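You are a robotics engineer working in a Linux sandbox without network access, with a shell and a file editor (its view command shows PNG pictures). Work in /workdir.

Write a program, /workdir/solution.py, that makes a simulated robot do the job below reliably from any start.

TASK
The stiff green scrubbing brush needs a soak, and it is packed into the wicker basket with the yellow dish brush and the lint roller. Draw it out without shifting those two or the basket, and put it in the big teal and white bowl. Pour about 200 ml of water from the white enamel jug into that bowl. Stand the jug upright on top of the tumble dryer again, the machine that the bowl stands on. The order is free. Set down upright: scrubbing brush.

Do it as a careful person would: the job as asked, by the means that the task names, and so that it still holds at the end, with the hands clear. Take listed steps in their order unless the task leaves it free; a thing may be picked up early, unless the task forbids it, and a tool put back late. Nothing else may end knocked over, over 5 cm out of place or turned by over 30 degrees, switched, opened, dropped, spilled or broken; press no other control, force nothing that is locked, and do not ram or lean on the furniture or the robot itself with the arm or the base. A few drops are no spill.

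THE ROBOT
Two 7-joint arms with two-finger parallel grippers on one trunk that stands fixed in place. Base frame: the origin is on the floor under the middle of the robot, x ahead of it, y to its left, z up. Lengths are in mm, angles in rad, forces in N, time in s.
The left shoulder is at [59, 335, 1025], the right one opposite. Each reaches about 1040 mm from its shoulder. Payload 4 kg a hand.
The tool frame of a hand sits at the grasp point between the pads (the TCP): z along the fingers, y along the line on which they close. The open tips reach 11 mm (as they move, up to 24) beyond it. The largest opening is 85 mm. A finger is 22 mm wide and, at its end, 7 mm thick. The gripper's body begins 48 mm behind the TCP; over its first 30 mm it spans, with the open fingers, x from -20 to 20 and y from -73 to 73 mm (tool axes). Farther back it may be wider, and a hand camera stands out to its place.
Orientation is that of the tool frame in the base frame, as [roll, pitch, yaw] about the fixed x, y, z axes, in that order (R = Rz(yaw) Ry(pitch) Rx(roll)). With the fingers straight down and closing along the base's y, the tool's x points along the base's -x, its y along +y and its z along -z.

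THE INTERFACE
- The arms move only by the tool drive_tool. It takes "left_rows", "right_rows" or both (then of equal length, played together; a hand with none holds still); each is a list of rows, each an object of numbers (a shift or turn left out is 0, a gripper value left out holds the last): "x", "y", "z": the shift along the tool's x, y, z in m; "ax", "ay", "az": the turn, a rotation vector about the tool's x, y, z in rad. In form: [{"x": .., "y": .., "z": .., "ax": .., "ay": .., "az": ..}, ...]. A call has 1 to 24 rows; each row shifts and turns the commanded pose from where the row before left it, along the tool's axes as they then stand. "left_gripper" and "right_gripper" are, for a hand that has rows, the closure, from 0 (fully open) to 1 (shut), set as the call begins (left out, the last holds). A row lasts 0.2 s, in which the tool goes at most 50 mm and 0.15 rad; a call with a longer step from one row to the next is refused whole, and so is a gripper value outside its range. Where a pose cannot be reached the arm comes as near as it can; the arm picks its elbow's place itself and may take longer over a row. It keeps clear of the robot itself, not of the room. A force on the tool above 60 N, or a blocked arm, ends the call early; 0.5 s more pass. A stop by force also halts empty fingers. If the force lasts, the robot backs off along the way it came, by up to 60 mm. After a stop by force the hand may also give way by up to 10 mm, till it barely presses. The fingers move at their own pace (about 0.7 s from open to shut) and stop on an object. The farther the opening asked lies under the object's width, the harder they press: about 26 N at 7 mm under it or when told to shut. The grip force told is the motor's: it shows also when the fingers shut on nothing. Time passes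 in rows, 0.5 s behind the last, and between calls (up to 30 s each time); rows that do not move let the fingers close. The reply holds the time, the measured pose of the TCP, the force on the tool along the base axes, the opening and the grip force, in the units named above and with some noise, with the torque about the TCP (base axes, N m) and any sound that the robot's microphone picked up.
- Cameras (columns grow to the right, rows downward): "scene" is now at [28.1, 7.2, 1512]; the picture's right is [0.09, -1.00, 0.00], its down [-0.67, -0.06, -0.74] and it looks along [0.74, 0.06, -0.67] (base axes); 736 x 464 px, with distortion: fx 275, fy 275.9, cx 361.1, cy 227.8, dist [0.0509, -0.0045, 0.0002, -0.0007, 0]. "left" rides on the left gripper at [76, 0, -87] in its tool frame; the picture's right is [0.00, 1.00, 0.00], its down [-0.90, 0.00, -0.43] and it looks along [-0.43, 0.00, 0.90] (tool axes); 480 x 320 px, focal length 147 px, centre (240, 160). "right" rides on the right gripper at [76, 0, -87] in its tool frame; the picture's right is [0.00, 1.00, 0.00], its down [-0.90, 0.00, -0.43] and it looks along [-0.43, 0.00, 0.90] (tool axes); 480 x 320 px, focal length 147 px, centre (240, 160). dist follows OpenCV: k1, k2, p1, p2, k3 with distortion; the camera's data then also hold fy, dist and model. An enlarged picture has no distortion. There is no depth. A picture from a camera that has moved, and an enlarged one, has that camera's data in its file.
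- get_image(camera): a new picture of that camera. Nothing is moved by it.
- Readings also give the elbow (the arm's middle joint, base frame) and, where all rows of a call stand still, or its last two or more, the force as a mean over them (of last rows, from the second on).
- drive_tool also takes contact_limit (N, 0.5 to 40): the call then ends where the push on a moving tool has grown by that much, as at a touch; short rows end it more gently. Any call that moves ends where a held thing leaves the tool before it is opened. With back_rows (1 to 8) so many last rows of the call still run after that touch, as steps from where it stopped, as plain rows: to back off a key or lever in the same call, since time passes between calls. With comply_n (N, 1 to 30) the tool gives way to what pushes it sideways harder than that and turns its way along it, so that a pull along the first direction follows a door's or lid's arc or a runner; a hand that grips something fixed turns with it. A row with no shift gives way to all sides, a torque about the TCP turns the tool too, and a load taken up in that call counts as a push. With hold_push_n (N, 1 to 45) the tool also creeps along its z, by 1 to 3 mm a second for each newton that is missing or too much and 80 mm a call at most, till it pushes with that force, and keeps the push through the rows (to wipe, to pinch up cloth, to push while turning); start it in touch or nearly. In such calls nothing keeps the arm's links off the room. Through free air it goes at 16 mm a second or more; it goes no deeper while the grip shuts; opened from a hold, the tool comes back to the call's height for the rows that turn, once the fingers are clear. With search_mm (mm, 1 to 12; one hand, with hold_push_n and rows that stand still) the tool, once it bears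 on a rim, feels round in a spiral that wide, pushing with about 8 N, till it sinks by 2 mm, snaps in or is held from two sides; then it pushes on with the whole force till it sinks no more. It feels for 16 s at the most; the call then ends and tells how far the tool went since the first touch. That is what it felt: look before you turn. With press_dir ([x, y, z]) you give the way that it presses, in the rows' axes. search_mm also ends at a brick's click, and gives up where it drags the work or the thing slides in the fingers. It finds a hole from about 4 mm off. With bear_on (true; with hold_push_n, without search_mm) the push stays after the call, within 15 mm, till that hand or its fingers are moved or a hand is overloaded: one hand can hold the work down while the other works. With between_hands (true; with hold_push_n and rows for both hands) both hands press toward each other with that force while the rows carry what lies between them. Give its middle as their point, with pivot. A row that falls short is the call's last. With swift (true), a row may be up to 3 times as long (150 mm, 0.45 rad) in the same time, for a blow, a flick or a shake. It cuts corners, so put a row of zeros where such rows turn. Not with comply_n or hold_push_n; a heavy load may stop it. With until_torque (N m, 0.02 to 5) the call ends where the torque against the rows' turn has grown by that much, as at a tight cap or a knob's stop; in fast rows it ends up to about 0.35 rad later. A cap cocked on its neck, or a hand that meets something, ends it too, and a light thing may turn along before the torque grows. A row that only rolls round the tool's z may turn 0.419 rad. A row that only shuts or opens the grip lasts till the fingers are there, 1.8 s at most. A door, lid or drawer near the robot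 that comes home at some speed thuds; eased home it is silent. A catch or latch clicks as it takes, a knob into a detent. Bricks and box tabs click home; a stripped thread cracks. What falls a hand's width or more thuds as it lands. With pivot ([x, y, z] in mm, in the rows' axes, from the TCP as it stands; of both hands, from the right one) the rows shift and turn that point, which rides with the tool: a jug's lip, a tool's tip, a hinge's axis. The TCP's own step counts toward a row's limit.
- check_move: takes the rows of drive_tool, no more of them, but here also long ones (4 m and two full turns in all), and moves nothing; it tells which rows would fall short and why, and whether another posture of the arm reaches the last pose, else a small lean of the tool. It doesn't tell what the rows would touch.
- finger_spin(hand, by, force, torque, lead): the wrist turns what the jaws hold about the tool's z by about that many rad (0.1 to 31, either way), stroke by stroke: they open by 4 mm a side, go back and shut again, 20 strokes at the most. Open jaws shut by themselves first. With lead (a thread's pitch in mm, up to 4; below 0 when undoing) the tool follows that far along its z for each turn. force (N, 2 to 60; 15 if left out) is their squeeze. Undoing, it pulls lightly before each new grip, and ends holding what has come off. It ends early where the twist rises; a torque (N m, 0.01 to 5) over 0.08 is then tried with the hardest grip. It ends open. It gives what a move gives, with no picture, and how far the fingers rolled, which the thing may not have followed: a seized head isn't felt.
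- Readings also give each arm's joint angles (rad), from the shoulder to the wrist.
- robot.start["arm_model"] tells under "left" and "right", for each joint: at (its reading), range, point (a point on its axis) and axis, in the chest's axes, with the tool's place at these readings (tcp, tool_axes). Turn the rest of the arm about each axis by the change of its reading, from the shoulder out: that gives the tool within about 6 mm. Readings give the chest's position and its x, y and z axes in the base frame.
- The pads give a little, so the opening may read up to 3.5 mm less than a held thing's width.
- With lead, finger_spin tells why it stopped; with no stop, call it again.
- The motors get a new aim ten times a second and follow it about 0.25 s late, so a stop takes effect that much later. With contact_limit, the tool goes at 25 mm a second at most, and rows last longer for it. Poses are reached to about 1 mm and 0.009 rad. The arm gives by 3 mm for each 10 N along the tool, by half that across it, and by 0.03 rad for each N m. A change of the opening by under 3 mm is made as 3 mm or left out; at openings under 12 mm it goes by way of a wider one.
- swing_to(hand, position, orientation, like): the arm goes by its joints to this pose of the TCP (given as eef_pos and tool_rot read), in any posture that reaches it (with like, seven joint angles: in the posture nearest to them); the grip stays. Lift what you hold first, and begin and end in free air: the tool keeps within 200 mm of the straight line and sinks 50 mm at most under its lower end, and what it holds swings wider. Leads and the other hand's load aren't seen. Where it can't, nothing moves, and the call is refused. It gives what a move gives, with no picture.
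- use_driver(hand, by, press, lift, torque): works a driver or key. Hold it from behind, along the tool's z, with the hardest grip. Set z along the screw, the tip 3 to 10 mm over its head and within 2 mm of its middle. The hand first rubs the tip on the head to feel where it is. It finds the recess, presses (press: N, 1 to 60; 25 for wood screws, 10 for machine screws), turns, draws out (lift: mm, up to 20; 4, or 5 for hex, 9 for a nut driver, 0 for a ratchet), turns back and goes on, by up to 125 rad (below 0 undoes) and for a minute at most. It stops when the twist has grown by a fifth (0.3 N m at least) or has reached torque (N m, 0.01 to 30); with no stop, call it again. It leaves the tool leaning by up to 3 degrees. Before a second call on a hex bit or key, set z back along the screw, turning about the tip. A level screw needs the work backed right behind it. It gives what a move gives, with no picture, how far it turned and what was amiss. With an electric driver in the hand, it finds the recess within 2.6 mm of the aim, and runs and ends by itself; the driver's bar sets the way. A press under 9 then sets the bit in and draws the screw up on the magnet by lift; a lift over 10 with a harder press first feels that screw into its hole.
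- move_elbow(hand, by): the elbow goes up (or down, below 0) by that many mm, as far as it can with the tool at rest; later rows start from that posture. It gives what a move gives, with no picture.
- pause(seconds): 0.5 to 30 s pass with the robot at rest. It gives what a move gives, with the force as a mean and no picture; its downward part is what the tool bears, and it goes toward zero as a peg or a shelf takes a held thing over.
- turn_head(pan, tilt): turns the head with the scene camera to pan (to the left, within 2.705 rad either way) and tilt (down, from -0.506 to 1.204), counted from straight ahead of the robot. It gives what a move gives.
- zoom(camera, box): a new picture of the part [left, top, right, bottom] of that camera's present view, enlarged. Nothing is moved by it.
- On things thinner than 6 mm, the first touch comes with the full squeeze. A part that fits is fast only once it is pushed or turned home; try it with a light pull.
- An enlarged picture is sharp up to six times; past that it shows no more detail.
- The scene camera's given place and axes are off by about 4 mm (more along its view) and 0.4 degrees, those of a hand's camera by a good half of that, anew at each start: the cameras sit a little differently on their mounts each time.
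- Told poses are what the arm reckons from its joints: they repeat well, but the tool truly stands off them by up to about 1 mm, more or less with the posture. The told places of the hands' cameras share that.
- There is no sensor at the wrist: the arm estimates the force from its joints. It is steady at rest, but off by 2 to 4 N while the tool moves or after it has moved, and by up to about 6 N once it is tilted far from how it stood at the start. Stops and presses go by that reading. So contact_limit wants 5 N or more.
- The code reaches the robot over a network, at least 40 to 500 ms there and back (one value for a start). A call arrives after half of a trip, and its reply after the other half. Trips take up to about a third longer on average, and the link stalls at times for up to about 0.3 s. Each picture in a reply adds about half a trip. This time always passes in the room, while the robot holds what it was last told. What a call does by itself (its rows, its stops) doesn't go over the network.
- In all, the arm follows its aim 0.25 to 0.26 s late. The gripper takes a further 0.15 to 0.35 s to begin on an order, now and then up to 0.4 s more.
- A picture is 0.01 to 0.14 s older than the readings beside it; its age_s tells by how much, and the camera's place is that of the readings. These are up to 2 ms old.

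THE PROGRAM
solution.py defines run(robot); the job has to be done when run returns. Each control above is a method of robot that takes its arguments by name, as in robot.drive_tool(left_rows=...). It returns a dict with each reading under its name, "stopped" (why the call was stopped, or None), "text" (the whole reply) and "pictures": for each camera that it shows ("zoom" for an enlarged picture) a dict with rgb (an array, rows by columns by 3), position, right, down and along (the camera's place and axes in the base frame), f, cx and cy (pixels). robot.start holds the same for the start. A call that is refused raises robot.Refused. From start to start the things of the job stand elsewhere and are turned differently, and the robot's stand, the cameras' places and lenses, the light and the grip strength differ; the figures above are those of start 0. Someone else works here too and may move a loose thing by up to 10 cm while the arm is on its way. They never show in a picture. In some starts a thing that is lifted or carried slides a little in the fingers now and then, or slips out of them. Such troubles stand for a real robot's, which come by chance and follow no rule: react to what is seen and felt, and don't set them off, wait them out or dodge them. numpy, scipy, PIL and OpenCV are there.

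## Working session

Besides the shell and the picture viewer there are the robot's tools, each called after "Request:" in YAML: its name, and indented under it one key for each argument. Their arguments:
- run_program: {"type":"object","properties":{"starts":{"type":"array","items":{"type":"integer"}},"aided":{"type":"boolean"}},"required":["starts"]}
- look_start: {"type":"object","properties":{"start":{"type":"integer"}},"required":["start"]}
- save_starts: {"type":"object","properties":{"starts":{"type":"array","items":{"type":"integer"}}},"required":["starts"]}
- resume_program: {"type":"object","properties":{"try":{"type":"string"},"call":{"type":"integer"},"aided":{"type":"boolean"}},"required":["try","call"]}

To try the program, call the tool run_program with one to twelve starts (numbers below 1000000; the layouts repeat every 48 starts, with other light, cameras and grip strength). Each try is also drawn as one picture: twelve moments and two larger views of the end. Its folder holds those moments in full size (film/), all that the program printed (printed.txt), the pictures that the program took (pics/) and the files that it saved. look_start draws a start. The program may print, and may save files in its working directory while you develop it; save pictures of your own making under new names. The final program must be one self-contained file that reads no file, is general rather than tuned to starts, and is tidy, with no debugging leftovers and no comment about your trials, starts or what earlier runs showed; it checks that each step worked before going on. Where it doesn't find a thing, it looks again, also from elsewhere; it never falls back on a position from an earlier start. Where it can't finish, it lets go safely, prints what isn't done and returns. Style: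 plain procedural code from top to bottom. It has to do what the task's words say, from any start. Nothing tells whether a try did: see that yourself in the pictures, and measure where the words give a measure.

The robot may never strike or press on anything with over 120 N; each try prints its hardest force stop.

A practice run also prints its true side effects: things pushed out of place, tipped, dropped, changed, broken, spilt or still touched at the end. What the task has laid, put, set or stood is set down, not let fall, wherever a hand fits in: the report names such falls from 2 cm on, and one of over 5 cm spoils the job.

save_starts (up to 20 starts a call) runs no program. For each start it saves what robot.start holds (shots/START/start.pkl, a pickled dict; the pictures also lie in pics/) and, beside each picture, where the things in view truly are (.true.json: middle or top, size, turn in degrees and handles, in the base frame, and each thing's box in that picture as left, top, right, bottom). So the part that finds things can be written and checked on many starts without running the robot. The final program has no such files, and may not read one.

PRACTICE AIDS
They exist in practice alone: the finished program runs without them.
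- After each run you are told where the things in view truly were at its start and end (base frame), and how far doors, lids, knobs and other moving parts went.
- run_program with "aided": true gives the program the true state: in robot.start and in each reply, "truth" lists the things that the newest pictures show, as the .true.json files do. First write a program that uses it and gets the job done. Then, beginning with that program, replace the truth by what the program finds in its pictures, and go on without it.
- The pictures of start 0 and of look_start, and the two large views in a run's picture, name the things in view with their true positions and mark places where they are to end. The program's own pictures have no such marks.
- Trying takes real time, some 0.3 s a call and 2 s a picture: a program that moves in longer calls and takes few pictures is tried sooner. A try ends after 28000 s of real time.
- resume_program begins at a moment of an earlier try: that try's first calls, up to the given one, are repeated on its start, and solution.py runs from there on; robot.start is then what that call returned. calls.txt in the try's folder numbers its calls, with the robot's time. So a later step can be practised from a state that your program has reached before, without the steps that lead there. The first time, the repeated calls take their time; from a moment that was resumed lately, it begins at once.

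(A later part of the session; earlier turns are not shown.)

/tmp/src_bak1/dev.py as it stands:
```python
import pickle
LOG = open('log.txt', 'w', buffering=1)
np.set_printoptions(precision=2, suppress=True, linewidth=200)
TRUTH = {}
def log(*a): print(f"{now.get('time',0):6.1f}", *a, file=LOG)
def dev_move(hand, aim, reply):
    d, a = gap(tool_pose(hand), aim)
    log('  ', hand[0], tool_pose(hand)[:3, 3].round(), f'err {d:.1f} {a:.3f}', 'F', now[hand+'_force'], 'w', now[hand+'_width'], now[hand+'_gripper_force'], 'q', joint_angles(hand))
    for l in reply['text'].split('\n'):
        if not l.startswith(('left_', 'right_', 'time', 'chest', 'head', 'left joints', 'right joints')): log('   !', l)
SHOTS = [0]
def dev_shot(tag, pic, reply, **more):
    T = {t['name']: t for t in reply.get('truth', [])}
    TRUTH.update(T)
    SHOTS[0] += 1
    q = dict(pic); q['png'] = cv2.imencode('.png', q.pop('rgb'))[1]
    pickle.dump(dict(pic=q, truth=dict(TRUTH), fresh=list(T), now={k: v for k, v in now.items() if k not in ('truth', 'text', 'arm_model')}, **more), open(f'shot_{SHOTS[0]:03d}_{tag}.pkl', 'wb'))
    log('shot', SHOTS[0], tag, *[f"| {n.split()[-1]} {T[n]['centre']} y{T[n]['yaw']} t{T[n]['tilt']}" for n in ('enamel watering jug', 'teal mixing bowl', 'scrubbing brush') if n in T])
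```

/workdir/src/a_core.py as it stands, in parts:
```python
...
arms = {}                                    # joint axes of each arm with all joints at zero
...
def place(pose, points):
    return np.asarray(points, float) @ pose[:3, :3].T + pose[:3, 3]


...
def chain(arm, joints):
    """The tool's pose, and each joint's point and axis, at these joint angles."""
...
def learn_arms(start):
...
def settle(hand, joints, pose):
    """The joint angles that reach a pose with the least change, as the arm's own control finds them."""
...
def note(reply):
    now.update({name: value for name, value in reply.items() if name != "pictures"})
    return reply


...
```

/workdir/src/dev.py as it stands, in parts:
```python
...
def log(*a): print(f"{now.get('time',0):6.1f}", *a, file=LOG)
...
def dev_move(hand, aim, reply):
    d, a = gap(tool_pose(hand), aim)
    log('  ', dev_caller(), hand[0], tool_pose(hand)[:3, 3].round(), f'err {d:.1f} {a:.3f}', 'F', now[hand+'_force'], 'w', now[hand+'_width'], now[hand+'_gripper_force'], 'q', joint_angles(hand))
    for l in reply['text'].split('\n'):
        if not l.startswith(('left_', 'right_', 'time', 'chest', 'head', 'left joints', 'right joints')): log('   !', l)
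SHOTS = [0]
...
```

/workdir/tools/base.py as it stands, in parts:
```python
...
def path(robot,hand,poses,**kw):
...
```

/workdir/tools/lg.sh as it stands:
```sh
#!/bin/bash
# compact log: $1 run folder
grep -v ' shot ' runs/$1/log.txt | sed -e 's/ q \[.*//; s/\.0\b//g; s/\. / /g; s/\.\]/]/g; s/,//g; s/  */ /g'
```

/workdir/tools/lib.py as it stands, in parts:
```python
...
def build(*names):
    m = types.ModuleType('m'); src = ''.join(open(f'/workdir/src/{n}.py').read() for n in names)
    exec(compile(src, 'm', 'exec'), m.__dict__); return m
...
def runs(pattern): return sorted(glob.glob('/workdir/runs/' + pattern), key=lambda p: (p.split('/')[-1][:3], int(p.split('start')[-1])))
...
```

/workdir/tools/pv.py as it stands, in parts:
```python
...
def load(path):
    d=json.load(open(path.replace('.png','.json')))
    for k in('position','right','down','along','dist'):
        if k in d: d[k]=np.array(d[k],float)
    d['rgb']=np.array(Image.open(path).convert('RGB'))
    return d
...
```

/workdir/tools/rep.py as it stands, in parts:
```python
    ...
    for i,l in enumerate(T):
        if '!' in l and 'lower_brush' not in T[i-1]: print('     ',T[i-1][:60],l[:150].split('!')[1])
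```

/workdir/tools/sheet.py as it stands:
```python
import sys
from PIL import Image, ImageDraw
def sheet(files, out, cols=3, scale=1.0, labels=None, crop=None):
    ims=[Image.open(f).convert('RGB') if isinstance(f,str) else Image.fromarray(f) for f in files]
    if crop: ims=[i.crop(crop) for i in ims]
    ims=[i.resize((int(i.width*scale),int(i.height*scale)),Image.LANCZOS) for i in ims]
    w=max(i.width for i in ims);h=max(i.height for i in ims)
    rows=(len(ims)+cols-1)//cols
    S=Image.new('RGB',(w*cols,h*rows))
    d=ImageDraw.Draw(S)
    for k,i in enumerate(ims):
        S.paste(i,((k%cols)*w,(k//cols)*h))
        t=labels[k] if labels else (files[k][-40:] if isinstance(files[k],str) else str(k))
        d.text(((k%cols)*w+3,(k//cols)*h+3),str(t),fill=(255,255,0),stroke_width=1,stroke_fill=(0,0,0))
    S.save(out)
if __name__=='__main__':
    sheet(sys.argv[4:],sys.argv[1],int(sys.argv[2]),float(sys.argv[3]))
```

View /workdir/runs/014_start1/film.png

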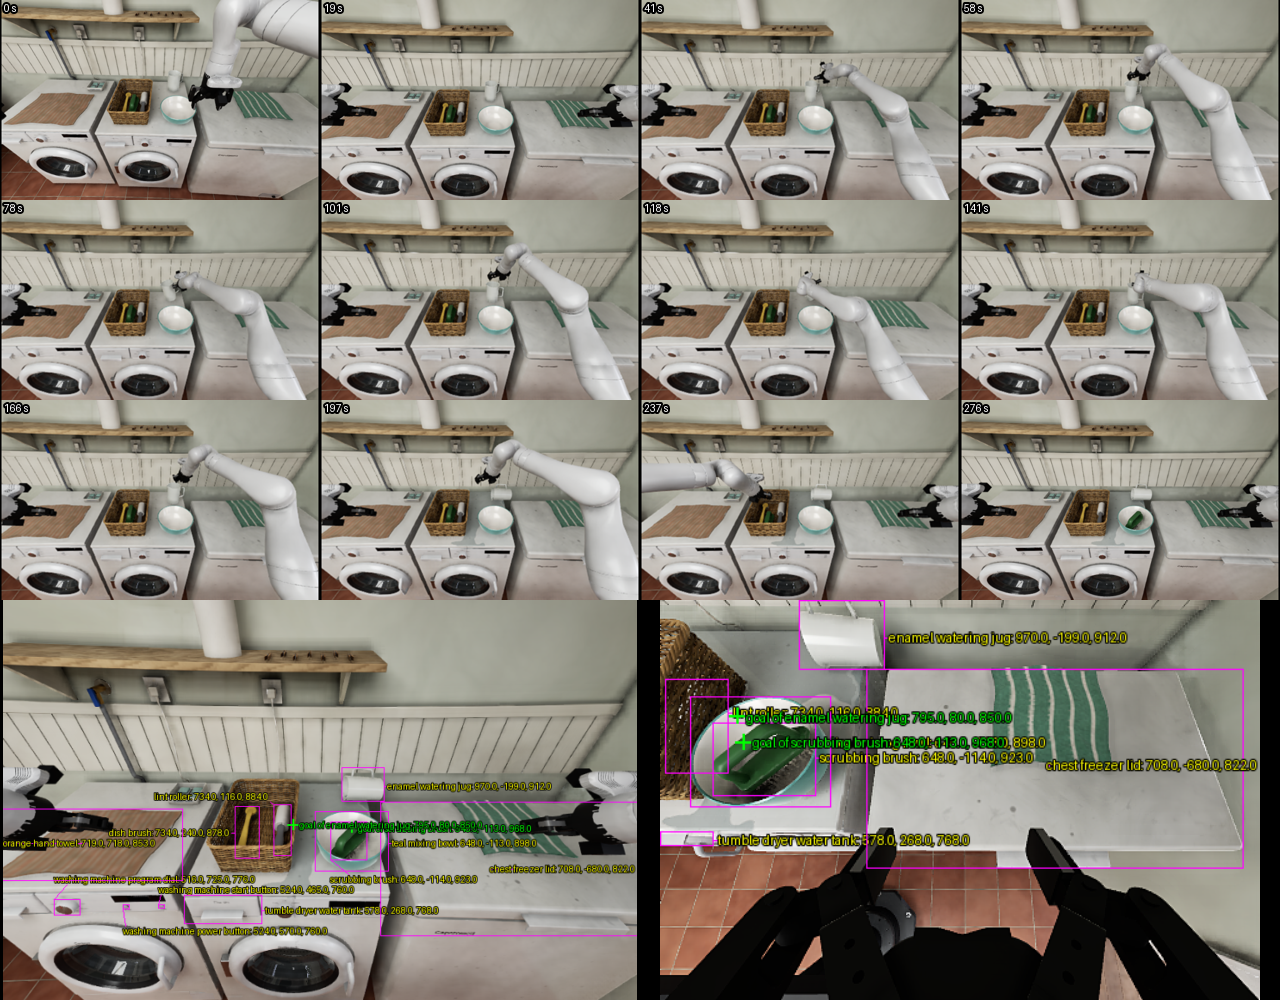

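```bash
cd /workdir; sed -i "s/if '!' in l and 'lower_brush' not in T\[i-1\]: print('     ',T\[i-1\]\[:60\],l\[:150\].split('!')\[1\])/if '! stopped' in l and 'lower_brush' not in T[i-1]+T[i-2]: print('     ',T[i-1][:60],l[:100].split('!')[1])/" tools/rep.py; sed -i "s/if not l.startswith(('left_', /if not l.startswith(('stops so far', 'left_', /; s/'q', joint_angles(hand))/'q', joint_angles(hand).round(2).tolist())/" src/dev.py; sed -n 30,33p runs/014_start1/calls.txt | cut -c1-200; cat > /tmp/t6.py <<'E'
import sys,re; sys.path.insert(0,'/workdir/tools')
from lib import *
import pickle
m=build('a_core')
st=pickle.load(open('/workdir/shots/1/start.pkl','rb')); m.note(st); m.learn_arms(st)
def torque(q,load):
    tool,pts,ax=m.chain(m.arms['right'],q)
    S,E,W=pts[1],pts[3],pts[5]; T=tool[:3,3]
    u=lambda a,b,d:a+(b-a)/np.linalg.norm(b-a)*d
    ms=[(1.16,u(S,E,100)),(1.16,u(S,E,328)),(0.93,u(E,W,75)),(0.68,u(E,W,272)),(0.68,u(W,T,45)),(0.5,u(W,T,135)),(1.05,u(W,T,215)),(load/9.81,m.place(tool,[-10,-60,20]))]
    M=sum(np.cross((p-S)/1000,[0,0,-9.81*k]) for k,p in ms)
    return abs(M@ax[1]),np.linalg.norm(M),T
for f in runs('01[34]_*'):
    T=open(f+'/log.txt').read().split('\n')
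    V=float([l for l in T if l[7:].startswith('water')][0].split()[2])
    out=[]
    for i,l in enumerate(T):
        if 'carry_jug' in l and 'take_handle' in T[i-1]+T[i-2]:
            q=np.array(l.split('q [')[1].split(']')[0].split(),float); P=np.array(l.split('[')[1].split(']')[0].split(),float)
            tool=m.chain(m.arms['right'],q)[0]; tool[:3,3]=P; q=m.settle('right',q,tool)[0]
            t,M,_=torque(q,3.4+V/102)
            out.append(f"r {np.linalg.norm(P[:2]-[60,-335]):.0f} tq {t:.1f} ({M:.1f}) err {l.split('err ')[1].split()[0]} Fz {l.split('F [')[1].split(']')[0].split()[-1]}")
    print(f[-8:],V,*out,sep=' | ')
E
python /tmp/t6.py
```

```text
30 65.6 s zoom
31 68.2 s drive_tool
32 68.2 s zoom
33 70.8 s drive_tool
3_start3 | 575.0 | r 803 tq 32.2 (32.6) err 1.1 Fz -9.7
_start16 | 585.0 | r 806 tq 31.3 (31.3) err 2.2 Fz -11.1
4_start0 | 454.0 | r 807 tq 29.0 (31.0) err 1.7 Fz -5.1
4_start1 | 415.0 | r 928 tq 36.8 (36.8) err 26.3 Fz -3.4 | r 923 tq 36.7 (36.9) err 24.3 Fz -3.6 | r 908 tq 37.2 (37.2) err 23.1 Fz -4.1 | r 893 tq 35.5 (35.6) err 18.1 Fz -6.5
4_start2 | 460.0 | r 819 tq 31.7 (32.0) err 1.7 Fz -4.8
4_start4 | 575.0 | r 819 tq 33.2 (33.4) err 1.3 Fz -7.1
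4_start5 | 435.0 | r 811 tq 30.0 (30.4) err 1.2 Fz -8.9
4_start6 | 462.0 | r 871 tq 33.6 (34.8) err 1.2 Fz -8.4
_start11 | 425.0 | r 860 tq 33.2 (33.2) err 1.5 Fz -4.3
_start13 | 440.0 | r 895 tq 36.7 (36.9) err 22.8 Fz -7.1 | r 893 tq 35.8 (36.0) err 21.9 Fz -3.2 | r 892 tq 35.9 (36.0) err 26.4 Fz -6.9 | r 868 tq 35.6 (36.0) err 25.8 Fz -4.9
```

```bash
cd /workdir; tools/lg.sh 014_start4 | grep -E "seen jug|turn needed|camera|turn_jug.* w [0-9]\." | head -34 | cut -c1-100; echo; tools/lg.sh 014_start0 | grep -E "seen jug|turn needed|turn_jug.* w [0-9]\." | head -9| cut -c1-100
```

```text
 10 camera error left [-0.2 1.4 2.1]
 24.3 camera error right [ 0.9 1.3 -1.1]
 31.4 seen jug [ 867 -112 925] y62 t0 sup 134.28 TRUE [866 -114 925] y61 t0 
 34.1 seen jug [ 867 -112 925] y62 t0 sup 122.83 TRUE [866 -114 925] y61 t0 
 45.5 turn needed -147 stroke 64
 53.1 seen jug [ 873 -130 925] y-15 t0 sup 102.05 TRUE [866 -114 925] y61 t0 
 58.9 turn_jug r [ 884 -165 1009] err 0 0.000 F [-0.5 -1.7 2.6] w 4.3 34.3
 63.9 turn_jug r [ 835 -163 1010] err 1.7 0.014 F [1 -0.2 5] w 3.5 33
 73.8 seen jug [ 847 -121 925] y173 t0 sup 97.98 TRUE [874 -125 925] y-6 t0 
 84.3 turn needed 102 stroke 83
 92.2 seen jug [ 849 -132 925] y-144 t0 sup 82.06 TRUE [874 -125 925] y-6 t0 
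 98 turn_jug r [ 867 -77 1010] err 0 0.000 F [1.4 -0.3 3.3] w 4.9 34.8
 101.6 turn_jug r [ 833 -84 1010] err 1.6 0.005 F [-1 0.8 5] w 4.3 34.2
 105.2 turn_jug r [ 817 -112 1011] err 2.8 0.006 F [-0.2 -0.9 6.6] w 3.5 34.3
 124.8 seen jug [ 866 -110 925] y78 t0 sup 130.39 TRUE [866 -110 925] y78 t0 
 134.6 turn needed -164 stroke 60
 142.3 seen jug [ 867 -110 925] y79 t0 sup 122.35 TRUE [866 -110 925] y78 t0 
 148.4 turn_jug r [ 822 -101 1009] err 0 0.000 F [1.1 0.2 1.9] w 6.8 36.8
 153.2 turn_jug r [ 861 -77 1009] err 0.9 0.005 F [1.1 -1.8 3.8] w 6.5 36.6
 164.2 seen jug [ 849 -128 925] y-162 t0 sup 106.79 TRUE [876 -120 925] y18 t0 
 175.3 turn needed 77 stroke 78
 184.1 seen jug [ 862 -138 925] y-88 t0 sup 69.04 TRUE [876 -120 925] y18 t0 
 189.9 turn_jug r [ 826 -154 1009] err 0 0.000 F [-0.2 -1.8 3.7] w 6.5 37.1
 193.6 turn_jug r [ 852 -169 1010] err 0.9 0.001 F [1.7 -0.1 6.1] w 6.5 36.4
 197.3 turn_jug r [ 882 -166 1011] err 2.2 0.010 F [-2.8 -1.3 6.9] w 6.5 37
 207.7 seen jug [ 861 -108 925] y95 t0 sup 124.01 TRUE [859 -110 925] y95 t0 
 231.3 turn needed 179 stroke 83
 239.4 seen jug [ 868 -114 925] y51 t0 sup 69.70 TRUE [859 -110 925] y95 t0 
 245.2 turn_jug r [ 878 -80 1006] err 0 0.000 F [-0.4 -1.8 4.6] w 7.6 36.3
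 248.9 turn_jug r [ 845 -75 1006] err 3 0.005 F [-1.7 0 5.9] w 7.6 36.4
 252.5 turn_jug r [ 822 -101 1007] err 1.6 0.006 F [-2 1.6 8.4] w 7.3 36.6
 263.7 seen jug [ 849 -122 925] y179 t0 sup 140.96 TRUE [849 -123 925] y179 t0 
 279.3 turn needed 96 stroke 83
 287.3 seen jug [ 849 -122 925] y180 t0 sup 97.84 TRUE [849 -123 925] y179 t0 

 28.2 seen jug [ 879 -234 925] y66 t0 sup 114.57 TRUE [879 -235 925] y66 t0 
 30.5 seen jug [ 879 -234 925] y66 t0 sup 136.27 TRUE [879 -235 925] y66 t0 
 38.8 turn needed -160 stroke 78
 45.5 seen jug [ 878 -235 925] y66 t0 sup 111.59 TRUE [879 -235 925] y66 t0 
 66 seen jug [ 885 -243 925] y16 t0 sup 106.04 TRUE [886 -250 925] y-12 t0 
 76.1 turn needed -110 stroke 78
 82.8 seen jug [ 885 -251 925] y-13 t0 sup 91.31 TRUE [886 -250 925] y-12 t0 
 87.9 turn_jug r [ 834 -218 1010] err 0 0.000 F [1.9 -0.7 1.6] w 6.5 25.9
 104.2 seen jug [ 870 -259 925] y-89 t0 sup 133.94 TRUE [871 -259 925] y-90 t0 
```

```bash
cd /workdir && wc -l src/*.py tools/* && cat src/a_core.py
```

```text
  359 src/a_core.py
   33 src/b_truth.py
  101 src/c_head.py
  197 src/c_try.py
   42 src/dev.py
   84 src/v_rest.py
  227 src/v_see.py
  108 src/w_look.py
   40 src/x_grip.py
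  231 src/x_jug.py
   45 src/x_survey.py
  124 src/y_brush.py
  120 tools/base.py
    8 tools/ds.py
   66 tools/fake.py
   30 tools/kin.py
    3 tools/lg.sh
   42 tools/lib.py
    6 tools/mk.sh
   29 tools/pool.py
   39 tools/pv.py
   28 tools/rep.py
   17 tools/sheet.py
   12 tools/tab.py
 1991 total
"""Pour 200 ml from the enamel jug into the teal bowl, then stand the scrubbing brush in the bowl.

The right hand turns the jug on the spot by its rim until the handle is on the right, takes it with one
finger through the handle, pours while the head camera measures the pool in the bowl, and stands it back.
The left hand then lifts the brush straight out of the basket and lowers it into the bowl until it bears.

Lengths are in mm and angles in rad. A pose is a 4 x 4 matrix in the base frame.
"""
import cv2
import numpy as np
from scipy import ndimage, optimize
from scipy.spatial.transform import Rotation

WANTED_ML = 200.0
TOP = 850.0                                  # height of the dryer's top

# The jug's frame stands in the middle of its foot, with x toward the handle.
JUG_HEIGHT = 150.0
JUG_RADIUS = 50.0
JUG_WALL = 3.9
JUG_BAR = 84.0                               # from the axis to the handle's upright bar
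JUG_FLOOR = 7.0
JUG_GRIP = np.array([JUG_BAR, 0.0, 101.0])   # where the pads cross that bar
JUG_LIP = np.array([-57.3, 0.0, 147.6])      # tip of the spout
JUG_BRIM = np.array([-44.5, 0.0, 150.8])     # the water runs out till it is level with this point
JUG_TOE = np.array([-46.0, 0.0, 0.0])        # front edge of the foot

BOWL_RADIUS = 110.0
BOWL_INSIDE = 105.5                          # radius of the rim's inner edge
BOWL_RIM = TOP + 96.0

BASKET_HALF = np.array([180.0, 125.0])
BASKET_RIM = TOP + 130.0

# The brush's frame lies in the middle of its bristle tips, with x toward its pointed end.
BRUSH_GRIP = np.array([-5.0, 0.0, 81.0])
BRUSH_IN_BASKET = TOP + 8.0                  # height of the bristle tips
BRUSH_IN_BOWL = TOP + 32.0

SKEW = 0.12                                  # how far the fingers point in toward the jug as they hold its handle
NARROW = 26.0                                # opening for a finger to pass into the jug or through its handle
CAMERA_IN_TOOL = np.array([76.0, 0.0, -87.0])
SIDE = {"left": 1.0, "right": -1.0}

now = {}                                     # the robot's latest readings
views = {}                                   # for each camera, a whole picture and its mount's pose at that time
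camera_errors = {}                           # how far each hand's camera sits from its given place
arms = {}                                    # joint axes of each arm with all joints at zero


class Trouble(Exception):
    """A step did not work; the text says why."""


# ---------------------------------------------------------------- poses

def shift(x=0.0, y=0.0, z=0.0):
    pose = np.eye(4)
    pose[:3, 3] = x, y, z
    return pose


def spin(vector):
    pose = np.eye(4)
    pose[:3, :3] = cv2.Rodrigues(np.array(vector, float))[0]
    return pose


def about_y(angle):
    return spin([0.0, angle, 0.0])


def about_z(angle):
    return spin([0.0, 0.0, angle])


def inverse(pose):
    return np.linalg.inv(pose)


def place(pose, points):
    return np.asarray(points, float) @ pose[:3, :3].T + pose[:3, 3]


def turn_between(a, b):
    """The rotation vector, in the axes of pose a, that turns it into pose b."""
    return Rotation.from_matrix(a[:3, :3].T @ b[:3, :3]).as_rotvec()


def gap(a, b):
    """The distance and the angle between two poses."""
    return np.linalg.norm(b[:3, 3] - a[:3, 3]), np.linalg.norm(turn_between(a, b))


def blend(a, b, share):
    pose = a @ spin(share * turn_between(a, b))
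    pose[:3, 3] = a[:3, 3] + share * (b[:3, 3] - a[:3, 3])
    return pose


def heading(pose):
    return np.arctan2(pose[1, 0], pose[0, 0])


def wrap(angle):
    return (angle + np.pi) % (2 * np.pi) - np.pi


def pointing(course, lean):
    """A hand whose fingers lean from straight down toward a course, with its camera on top."""
    return about_z(course) @ about_y(-lean) @ np.diag([1.0, -1.0, -1.0, 1.0])


def standby(hand):
    """A pose in free air that leaves the head camera a clear view of the dryer."""
    return shift(470.0, 480.0 * SIDE[hand], 1130.0) @ pointing(0.0, 0.7)


# ---------------------------------------------------------------- the arms' reach

def chain(arm, joints):
    """The tool's pose, and each joint's point and axis, at these joint angles."""
    moved, points, axes = np.eye(4), [], []
    for point, axis, angle in zip(arm["points"], arm["axes"], joints):
        points.append(place(moved, point))
        axes.append(moved[:3, :3] @ axis)
        step = spin(axis * angle)
        step[:3, 3] = point - step[:3, :3] @ point
        moved = moved @ step
    return moved @ arm["tool"], np.array(points), np.array(axes)


def learn_arms(start):
    chest = shift(*start["chest position"])
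    chest[:3, :3] = np.array(start["chest axes"]).T
    for hand, model in start["arm_model"].items():
        tool = shift(*model["tcp"])
        tool[:3, :3] = Rotation.from_matrix(np.array(model["tool_axes"]).T).as_matrix()
        told = {"points": place(chest, model["point"]), "axes": np.array(model["axis"]) @ chest[:3, :3].T,
                "tool": chest @ tool}
        tool, points, axes = chain(told, -np.array(model["at"]))
        arms[hand] = {"points": points, "axes": axes, "tool": tool, "range": np.array(model["range"]),
                      "shoulder": points[1], "upper": points[3, 2] - points[1, 2],
                      "fore": points[5, 2] - points[3, 2], "hand": tool[2, 3] - points[5, 2]}


def bearing(hand, point):
    """The course from a shoulder to a point."""
    away = np.asarray(point)[:2] - arms[hand]["shoulder"][:2]
    return np.arctan2(away[1], away[0])


def to_wrist(hand, pose):
    return place(pose, [0.0, 0.0, -arms[hand]["hand"]]) - arms[hand]["shoulder"]


def within_reach(hand, pose):
    arm = arms[hand]
    return 300.0 < np.linalg.norm(to_wrist(hand, pose)) < arm["upper"] + arm["fore"] - 14.0


def settle(hand, joints, pose):
    """The joint angles that reach a pose with the least change, as the arm's own control finds them."""
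    for _ in range(12):
        tool, points, axes = chain(arms[hand], joints)
        error = np.r_[(pose[:3, 3] - tool[:3, 3]) / 300.0, tool[:3, :3] @ turn_between(tool, pose)]
        if np.linalg.norm(error) < 0.004:
            return joints, points[3]
        slopes = np.r_[np.cross(axes, tool[:3, 3] - points).T / 300.0, axes.T]
        joints = joints + slopes.T @ np.linalg.solve(slopes @ slopes.T + 0.001 * np.eye(6), error)
    return None, None


def postures(hand, pose):
    """Joint angles for a pose, with the elbow at several places and the wrist either way round."""
    arm = arms[hand]
    span = to_wrist(hand, pose)
    length = np.linalg.norm(span)
    along = span / length
    above = np.array([0.0, 0.0, 1.0]) - along[2] * along
    above /= np.linalg.norm(above)
    rise = np.arccos((arm["upper"] ** 2 + length ** 2 - arm["fore"] ** 2) / (2 * arm["upper"] * length))
    signs = np.sign(arm["axes"].sum(axis=1))
    found = []
    for swivel in (-0.15, -0.5, 0.2, -0.85, 0.55):
        upper = np.cos(rise) * along + np.sin(rise) * place(spin(along * swivel * SIDE[hand]), above)
        fore = (span - arm["upper"] * upper) / arm["fore"]
        hinge = np.cross(upper, fore) / np.linalg.norm(np.cross(upper, fore))
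        shoulder = np.c_[np.cross(hinge, upper), hinge, upper]
        bend = np.arccos(upper @ fore)
        wrist = (shoulder @ about_y(bend)[:3, :3]).T @ pose[:3, :3] @ arm["tool"][:3, :3].T
        a, b, c = Rotation.from_matrix(wrist).as_euler("ZYZ")
        for last in ((a, b, c), (a + np.pi, -b, c + np.pi)):
            guess = wrap(signs * np.r_[Rotation.from_matrix(shoulder).as_euler("ZYZ"), bend, last])
            joints = settle(hand, guess, pose)[0]
            if joints is not None:
                found.append(joints)
    return found


def can_follow(hand, joints, poses):
    """Whether the arm gets through these poses off its joint limits and with its elbow up and out."""
    low, high = arms[hand]["range"].T
    last = chain(arms[hand], joints)[0]
    for pose in poses:
        distance, angle = gap(last, pose)
        count = int(max(distance / 25.0, angle / 0.07)) + 1
        for step in range(1, count + 1):
            joints, elbow = settle(hand, joints, blend(last, pose, step / count))
            if joints is None or min((joints - low).min(), (high - joints).min()) < 0.1:
                return False
            if elbow[2] < 1150.0 or elbow[1] * SIDE[hand] < 110.0:
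                return False
        last = pose
    return True


# ---------------------------------------------------------------- room for the hand

def hand_outline(opening):
    """Points on the outside of the fingers, the gripper's body, its camera and the wrist, in tool axes."""
    half = opening / 2
    tip = np.sqrt(57.0 ** 2 - (half - 5.5) ** 2) - 32.5
    slices = [(11, -11, half + 7, tip), (11, -11, half + 14, tip - 6), (11, -11, half + 14, tip - 22),
              (14, -14, half + 31, tip - 45), (20, -20, half / 2 + 49, tip - 68), (20, -20, 68, tip - 95),
              (96, -53, 20, -75), (96, -53, 20, -115), (77, -30, 48, -125), (77, -30, 48, -165)]
    slices += [(45, -45, 35, z) for z in range(-140, -341, -40)]
    return np.array([(x, y, z) for top, bottom, wide, z in slices for x in (top, bottom) for y in (-wide, wide)],
                    float)


def ring(radius, z, count=36):
    angles = np.linspace(0, 2 * np.pi, count, endpoint=False)
    return np.c_[radius * np.cos(angles), radius * np.sin(angles), np.full(count, z)]


def handle_outline():
    return np.array([(JUG_BAR + 4.5, y, z) for y in (-4.5, 4.5) for z in (45.0, 90.0, 128.0)])


def jug_outline():
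    return np.vstack([ring(JUG_RADIUS, z) for z in np.linspace(0.0, JUG_HEIGHT, 16)] + [handle_outline(), JUG_LIP])


def off_block(sideways, height):
    """The distance from an upright block, given the distances from its sides and over its top."""
    outside = np.hypot(np.maximum(sideways, 0), np.maximum(height, 0))
    return (outside + np.minimum(np.maximum(sideways, height), 0)).min()


def off_basket(points, basket):
    sideways = (np.abs(place(inverse(basket), points)[:, :2]) - BASKET_HALF).max(axis=1)
    return off_block(sideways, points[:, 2] - BASKET_RIM)


def off_bowl(points, bowl):
    return off_block(np.linalg.norm(points[:, :2] - bowl, axis=1) - BOWL_RADIUS, points[:, 2] - BOWL_RIM)


def clearance(points, room):
    """The least distance of these points from the bowl, the basket and the wall behind the dryer."""
    return min(off_bowl(points, room["bowl"]), off_basket(points, room["basket"]),
               room["wall"] - points[:, 0].max())


# ---------------------------------------------------------------- moving

def note(reply):
    now.update({name: value for name, value in reply.items() if name != "pictures"})
    return reply


def tool_pose(hand):
    pose = shift(*now[hand + "_eef_pos"])
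    pose[:3, :3] = Rotation.from_euler("xyz", now[hand + "_tool_rot"]).as_matrix()
    return pose


def joint_angles(hand):
    return np.array(now[hand + "_joint angles"], float)


def row_between(a, b):
    step = np.r_[place(inverse(a), b[:3, 3]) / 1000.0, turn_between(a, b)]
    return dict(zip(("x", "y", "z", "ax", "ay", "az"), map(float, step)))


def follow(robot, hand, poses, step=40.0, turn=0.1, touch=None):
    """Move through poses, easing in and out, by at most step and turn a row. Returns why it stopped, or None."""
    poses = [tool_pose(hand)] + list(poses)
    costs = [max(distance / step, angle / turn, 1e-6) for distance, angle in map(gap, poses, poses[1:])]
    marks = np.r_[0.0, np.cumsum(costs)]
    calls = int(np.ceil(marks[-1] / 22.0))
    count = int(np.ceil(marks[-1] / calls)) + 2
    pace = np.minimum(1.0, 0.4 * np.minimum(np.arange(1, count + 1), np.arange(count, 0, -1)))
    options = {} if touch is None else {"contact_limit": touch}
    for call in range(calls):
        way = [tool_pose(hand)]
        for mark in (call + np.cumsum(pace) / pace.sum()) * marks[-1] / calls:
            leg = min(np.searchsorted(marks, mark), len(costs)) - 1
            way.append(blend(poses[leg], poses[leg + 1], (mark - marks[leg]) / costs[leg]))
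        reply = note(robot.drive_tool(**{hand + "_rows": list(map(row_between, way, way[1:]))}, **options))
        dev_move(hand, way[-1], reply)  #DEV
        if reply["stopped"]:
            return reply["stopped"]
        distance, angle = gap(tool_pose(hand), way[-1])
        if distance > 10.0 or angle > 0.1:
            return "the arm fell short of its aim"
    return None


def move(robot, hand, poses, step=40.0, turn=0.1):
    """Move through free air."""
    stopped = follow(robot, hand, poses, step, turn)
    if stopped:
        raise Trouble(f"the {hand} hand did not get through: {stopped}")


def set_opening(robot, hand, opening):
    """Drive the fingers to an opening (0 grips) and return the opening that they reach."""
    closure = float(np.clip(1.0 - opening / 85.0, 0.0, 1.0))
    reply = note(robot.drive_tool(**{hand + "_rows": [{"x": 0.0}] * 5, hand + "_gripper": closure}))
    dev_move(hand, tool_pose(hand), reply)  #DEV
    return now[hand + "_width"]


def swing(robot, hand, pose, joints):
    turned = Rotation.from_matrix(pose[:3, :3]).as_euler("xyz")
    reply = note(robot.swing_to(hand=hand, position=pose[:3, 3].tolist(), orientation=turned.tolist(),
                                like=joints.tolist()))
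    dev_move(hand, pose, reply)  #DEV
    if reply["stopped"]:
        raise Trouble(f"the {hand} arm was stopped in its swing: {reply['stopped']}")


def retire(robot, hand):
    """Take the empty hand up clear of everything on the dryer, and then to its standby pose."""
    here, rest = tool_pose(hand), standby(hand)
    if gap(here, rest)[0] < 10.0:
        return
    if here[2, 3] < 1060.0:
        back = (here[2, 3] - 1060.0) * 0.4
        course = bearing(hand, here[:3, 3])
        move(robot, hand, [shift(back * np.cos(course), back * np.sin(course), 1060.0 - here[2, 3]) @ here])
    if follow(robot, hand, [rest]):
        swing(robot, hand, rest, postures(hand, rest)[0])


def get_ready(robot, hand, poses):
    """See to it that the empty arm stands so that it can follow these poses; False if no posture will do."""
    if can_follow(hand, joint_angles(hand), poses):
        return True
    for joints in postures(hand, standby(hand)):
        if can_follow(hand, joints, poses):
            retire(robot, hand)
            swing(robot, hand, standby(hand), joints)
            return True
    return False
```

```bash
cd /workdir && cat src/v_see.py
```

```text
# ---------------------------------------------------------------- pictures

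def unit(vectors):
    return vectors / np.maximum(np.linalg.norm(vectors, axis=-1, keepdims=True), 1e-9)


def pixels(picture, points):
    """The columns and rows at which points of the base frame show."""
    away = np.asarray(points, float) - picture["position"]
    depth = np.maximum(away @ picture["along"], 1.0)[..., None]
    return [picture["cx"], picture["cy"]] + picture["f"] * (away @ np.c_[picture["right"], picture["down"]]) / depth


def sample(picture, image, points):
    """An image's values at points of the base frame; not a number outside the picture."""
    spots = pixels(picture, points) - 0.5
    return ndimage.map_coordinates(image, [spots[..., 1], spots[..., 0]], order=1, cval=np.nan)


def colours(picture, blur=0.8):
    """The red, green and blue planes, with the grain smoothed away."""
    return cv2.split(cv2.GaussianBlur(picture["rgb"].astype(np.float32), (0, 0), blur))


def brightness(picture):
    grey = sum(colours(picture))
    return grey / np.percentile(grey, 75)


def level_grid(centre, height, half, grain):
    """A square grid of level points round a centre."""
    steps = np.arange(-half, half + grain / 2, grain)
    x, y = np.meshgrid(centre[0] + steps, centre[1] + steps)
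    return np.dstack([x, y, np.full_like(x, height)])


def find_bands(picture, image, centre, height, half, inner, outer, faint):
    """The likeliest middles, best first, of a bright, level, round band with these radii."""
    grain = outer / 50.0
    grid = level_grid(centre, height, half + outer, grain)
    slopes = np.nan_to_num(np.gradient(sample(picture, image, grid)))
    slopes /= np.sqrt((slopes ** 2).sum(axis=0) + faint ** 2)
    spokes = level_grid((0.0, 0.0), 0.0, 53 * grain, grain)
    radius = np.linalg.norm(spokes, axis=2)
    band = np.exp(-((radius - inner) / grain) ** 2) - np.exp(-((radius - outer) / grain) ** 2)
    score = sum(cv2.filter2D(slope, -1, band * unit(spokes)[..., axis], borderType=cv2.BORDER_CONSTANT)
                for slope, axis in zip(slopes, (1, 0)))
    peaks = score == ndimage.maximum_filter(score, 9)
    return grid[peaks][np.argsort(-score[peaks])[:3], :2]


def find_edges(picture, image, points, tangents, span):
    """Search across each piece of an outline, as far as span, for where the image darkens outward.

    Seen from the camera, the outside lies to the right of each tangent. Returns the outward directions,
    how far out each edge lies, and its contrast."""
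    rays = points - picture["position"]
    outward = unit(np.cross(rays, tangents))
    steps = np.linspace(-span, span, 25)
    half = np.maximum(np.abs(rays @ picture["along"]) / picture["f"], 0.4)[:, None, None] * outward[:, None]
    probes = points[:, None] + steps[:, None] * outward[:, None]
    drops = np.nan_to_num(sample(picture, image, probes - half) - sample(picture, image, probes + half))
    best = drops.argmax(axis=1)
    within = (best > 0) & (best < len(steps) - 1)
    return outward, steps[best], np.maximum(drops.max(axis=1), 0.0) * within


def fit_outline(picture, image, outline, values, spans, faint, stiffness=0.0):
    """Adjust the values that place an outline till it lies on the image's edges.

    outline(values) gives points and tangents, the latter zero where hidden; stiffness holds each value near
    its first guess. Returns the values and, for each point, how well an edge bears it out, from 0 to 1."""
    guess = values = np.array(values, float)
    for span in spans:
        points, tangents = outline(values)
        outward, offsets, contrast = find_edges(picture, image, points, tangents, span)
        weights = contrast / np.hypot(contrast, faint)

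        def misfits(trial):
            return ((outline(trial)[0] - points) * outward).sum(axis=1) - offsets

        values = optimize.least_squares(lambda trial: np.r_[weights * misfits(trial), stiffness * (trial - guess)],
                                        values, loss="cauchy", f_scale=span / 5, x_scale="jac", max_nfev=8).x
    return values, weights * (np.abs(misfits(values)) < 0.6 * span)


def circle_edge(centre, radius, height, count=72):
    """A level circle's points and tangents, for a thing that is bright within the circle."""
    points = ring(radius, height, count)
    return points + [centre[0], centre[1], 0.0], np.cross([0.0, 0.0, 1.0], points)


def finger_edges(tool):
    """The edges of the two fully open pads that the hand's own camera sees against what lies beyond."""
    points, tangents = [], []
    for side in (1.0, -1.0):
        corners = np.array([(8.2, 48.7, 11.1), (8.2, 42.7, 11.1), (-11.1, 42.7, 11.1), (-11.1, 42.7, -20.0)])
        corners[:, 1] *= side
        for start, end in zip(corners, corners[1:]):
            points += [start + share * (end - start) for share in np.linspace(0.2, 0.8, 8)]
            tangents += [side * (end - start)] * 8
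    return place(tool, points), np.array(tangents) @ tool[:3, :3].T


def camera_error(picture, tool):
    """How far a hand's camera sits from its given place, in tool axes, judged by the open fingers; or None."""
    def outline(error):
        return finger_edges(tool @ shift(*-error))

    grey = brightness(picture)
    black = np.nanmedian(sample(picture, grey, place(tool, [(0.0, y, z) for y in (-44.0, 44.0) for z in (-8, -14)])))
    error = fit_outline(picture, -np.minimum(grey, black + 0.15), outline, (0, 0, 0), (12.0, 8.0, 4.0), 0.05, 0.03)[0]
    error, borne = fit_outline(picture, -grey, outline, error, (2.5, 1.5, 1.5), 0.1, 0.03)
    return error if borne.mean() > 0.7 else None


# ---------------------------------------------------------------- seeing the jug

def jug_rim(inset):
    """The rim, that far in from its outer edge, with the spout drawn out opposite the handle."""
    angles = np.radians(np.arange(2.5, 360.0, 5.0))
    spout = np.maximum(1.0 - np.abs(angles - np.pi) / 0.61, 0.0) ** 2
    radius = JUG_RADIUS - inset + 11.2 * spout
    return np.c_[radius * np.cos(angles), radius * np.sin(angles), JUG_HEIGHT - 2.4 * spout]


def jug_edges(pose, eye):
    """The two edges of the rim and the two sides of the handle, as seen from a place."""
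    eye = place(inverse(pose), eye)
    outer, inner = jug_rim(0.0), jug_rim(JUG_WALL)
    spine = np.array([(r, 0.0, 124.3) for r in np.arange(54.0, 75.0, 1.5)]
                     + [(JUG_BAR, 0.0, z) for z in np.arange(115.0, 55.0, -5.0)])
    along = np.where(spine[:, :1] < JUG_BAR, [1.0, 0.0, 0.0], [0.0, 0.0, -1.0])
    aside = 3.4 * unit(np.cross(spine - eye, along))
    passing = spine + (eye - spine) * np.linspace(0.0, 0.5, 24)[:, None, None]
    along *= ~((np.linalg.norm(passing[..., :2], axis=2) < 52.0) & (passing[..., 2] < 152.0)).any(axis=0)[:, None]
    points = np.vstack([outer, inner, spine + aside, spine - aside])
    tangents = np.vstack([np.gradient(outer, axis=0), -np.gradient(inner, axis=0), along, -along])
    return place(pose, points), tangents @ pose[:3, :3].T


def standing(values):
    return shift(values[0], values[1], TOP) @ about_z(values[2])


def spot_jug(picture, centre, half, enough):
    """The pose of the upright jug within some distance of a place; None unless enough of its outline shows."""
    image, eye = brightness(picture), picture["position"]
    turns = np.radians(np.arange(0.0, 360.0, 3.0))
    best, most = None, 0.0
    for x, y in find_bands(picture, image, centre, TOP + JUG_HEIGHT, half, JUG_RADIUS - JUG_WALL, JUG_RADIUS, 0.01):
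        contrasts = np.array([find_edges(picture, image, *jug_edges(standing((x, y, turn)), eye), 1.8)[2]
                              for turn in turns])
        scores = (contrasts / np.hypot(contrasts, 0.04)).sum(axis=1)
        peaks = scores == ndimage.maximum_filter(scores, 9, mode="wrap")
        for turn in turns[peaks][np.argsort(-scores[peaks])[:3]]:
            values, borne = fit_outline(picture, image, lambda trial: jug_edges(standing(trial), eye), (x, y, turn),
                                        (2.5, 2.0, 1.5), 0.03)
            if borne.sum() > most:
                best, most = standing(values), borne.sum()
    dev_seen("jug", best, most)  #DEV
    return best if most >= enough else None


def spot_held_jug(picture, expected):
    """The pose of the jug in the hand, allowing for it to have sagged, swivelled or slid; or None."""
    image, eye = brightness(picture), picture["position"]

    def pose(values):
        return expected @ shift(*(JUG_GRIP + values[3:])) @ spin(values[:3]) @ shift(*-JUG_GRIP)

    def outline(values):
        return jug_edges(pose(values), eye)

    guesses = [np.array([0.0, -sag, swivel, 0.0, 0.0, 0.0])
               for sag in np.arange(-0.05, 0.26, 0.05) for swivel in np.arange(-0.4, 0.31, 0.05)]
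    contrasts = np.array([find_edges(picture, image, *outline(guess), 4.0)[2] for guess in guesses])
    scores = (contrasts / np.hypot(contrasts, 0.04)).sum(axis=1)
    fits = [fit_outline(picture, image, outline, guess, (6.0, 4.0, 2.5, 1.5), 0.03, np.array([3, 3, 3, 1, 0.3, 0.3]))
            for guess in [np.zeros(6)] + [guesses[index] for index in np.argsort(-scores)[:3]]]
    values, borne = max(fits, key=lambda fit: fit[1].sum())
    dev_seen("held", pose(values), borne.sum())  #DEV
    return pose(values) if borne.sum() >= 80.0 else None


def inner_radius(height):
    return 42.7 + 0.021 * height


def jug_content(pose, level):
    """The millilitres in the jug when its water stands at a level of the base frame."""
    x, y = np.mgrid[-46.0:46.5, -46.0:46.5]
    surface = (level - pose[2, 3] - pose[2, 0] * x - pose[2, 1] * y) / pose[2, 2]
    floor = np.maximum((np.hypot(x, y) - inner_radius(0.0)) / 0.021, JUG_FLOOR)
    return np.maximum(np.minimum(surface, JUG_HEIGHT) - floor, 0.0).sum() / 1000.0


def spot_water(picture, jug):
    """The millilitres in the upright jug, from the line where the water meets its wall; or None."""
    eye = place(inverse(jug), picture["position"])
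    red = -np.log(colours(picture)[0] + 10.0)

    def outline(values):
        points, tangents = circle_edge((0.0, 0.0), inner_radius(values[0]), values[0], 90)
        at_rim = points + (eye - points) * (JUG_HEIGHT - values[0]) / (eye[2] - values[0])
        seen = np.linalg.norm(at_rim[:, :2], axis=1) < 42.0
        return place(jug, points), (tangents * seen[:, None]) @ jug[:3, :3].T

    depths = np.arange(JUG_FLOOR + 5.0, 135.0)
    scores = np.array([np.minimum(find_edges(picture, red, *outline([depth]), 0.8)[2], 0.12).sum()
                       for depth in depths])
    peaks = (scores == ndimage.maximum_filter(scores, 9)) & (scores > 0.6 * scores.max())
    if not peaks.any():
        return None
    depth, borne = fit_outline(picture, red, outline, [depths[peaks][-1]], (1.5, 1.0), 0.05)
    log("water", round(jug_content(jug, TOP + depth[0])), "support", round(borne.sum()))  #DEV
    return jug_content(jug, TOP + depth[0]) if borne.sum() >= 16.0 else None


def spot_wall(picture, jug):
    """How far ahead there is room: up to the dark gap behind the dryer, or else as far as the picture goes."""
    x, y = np.meshgrid(jug[0, 3] + np.arange(40.0, 200.0, 2.0), jug[1, 3] + np.arange(-150.0, 150.0, 5.0))
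    grey = np.log(sample(picture, brightness(picture), np.dstack([x, y, np.full_like(x, TOP)])) + 0.01)
    drops = np.percentile(np.nan_to_num(grey[:, :-6] - grey[:, 6:]), 75, axis=0)
    return x[0, drops.argmax() + 4] if drops.max() > 0.5 else x[0, 35]
```

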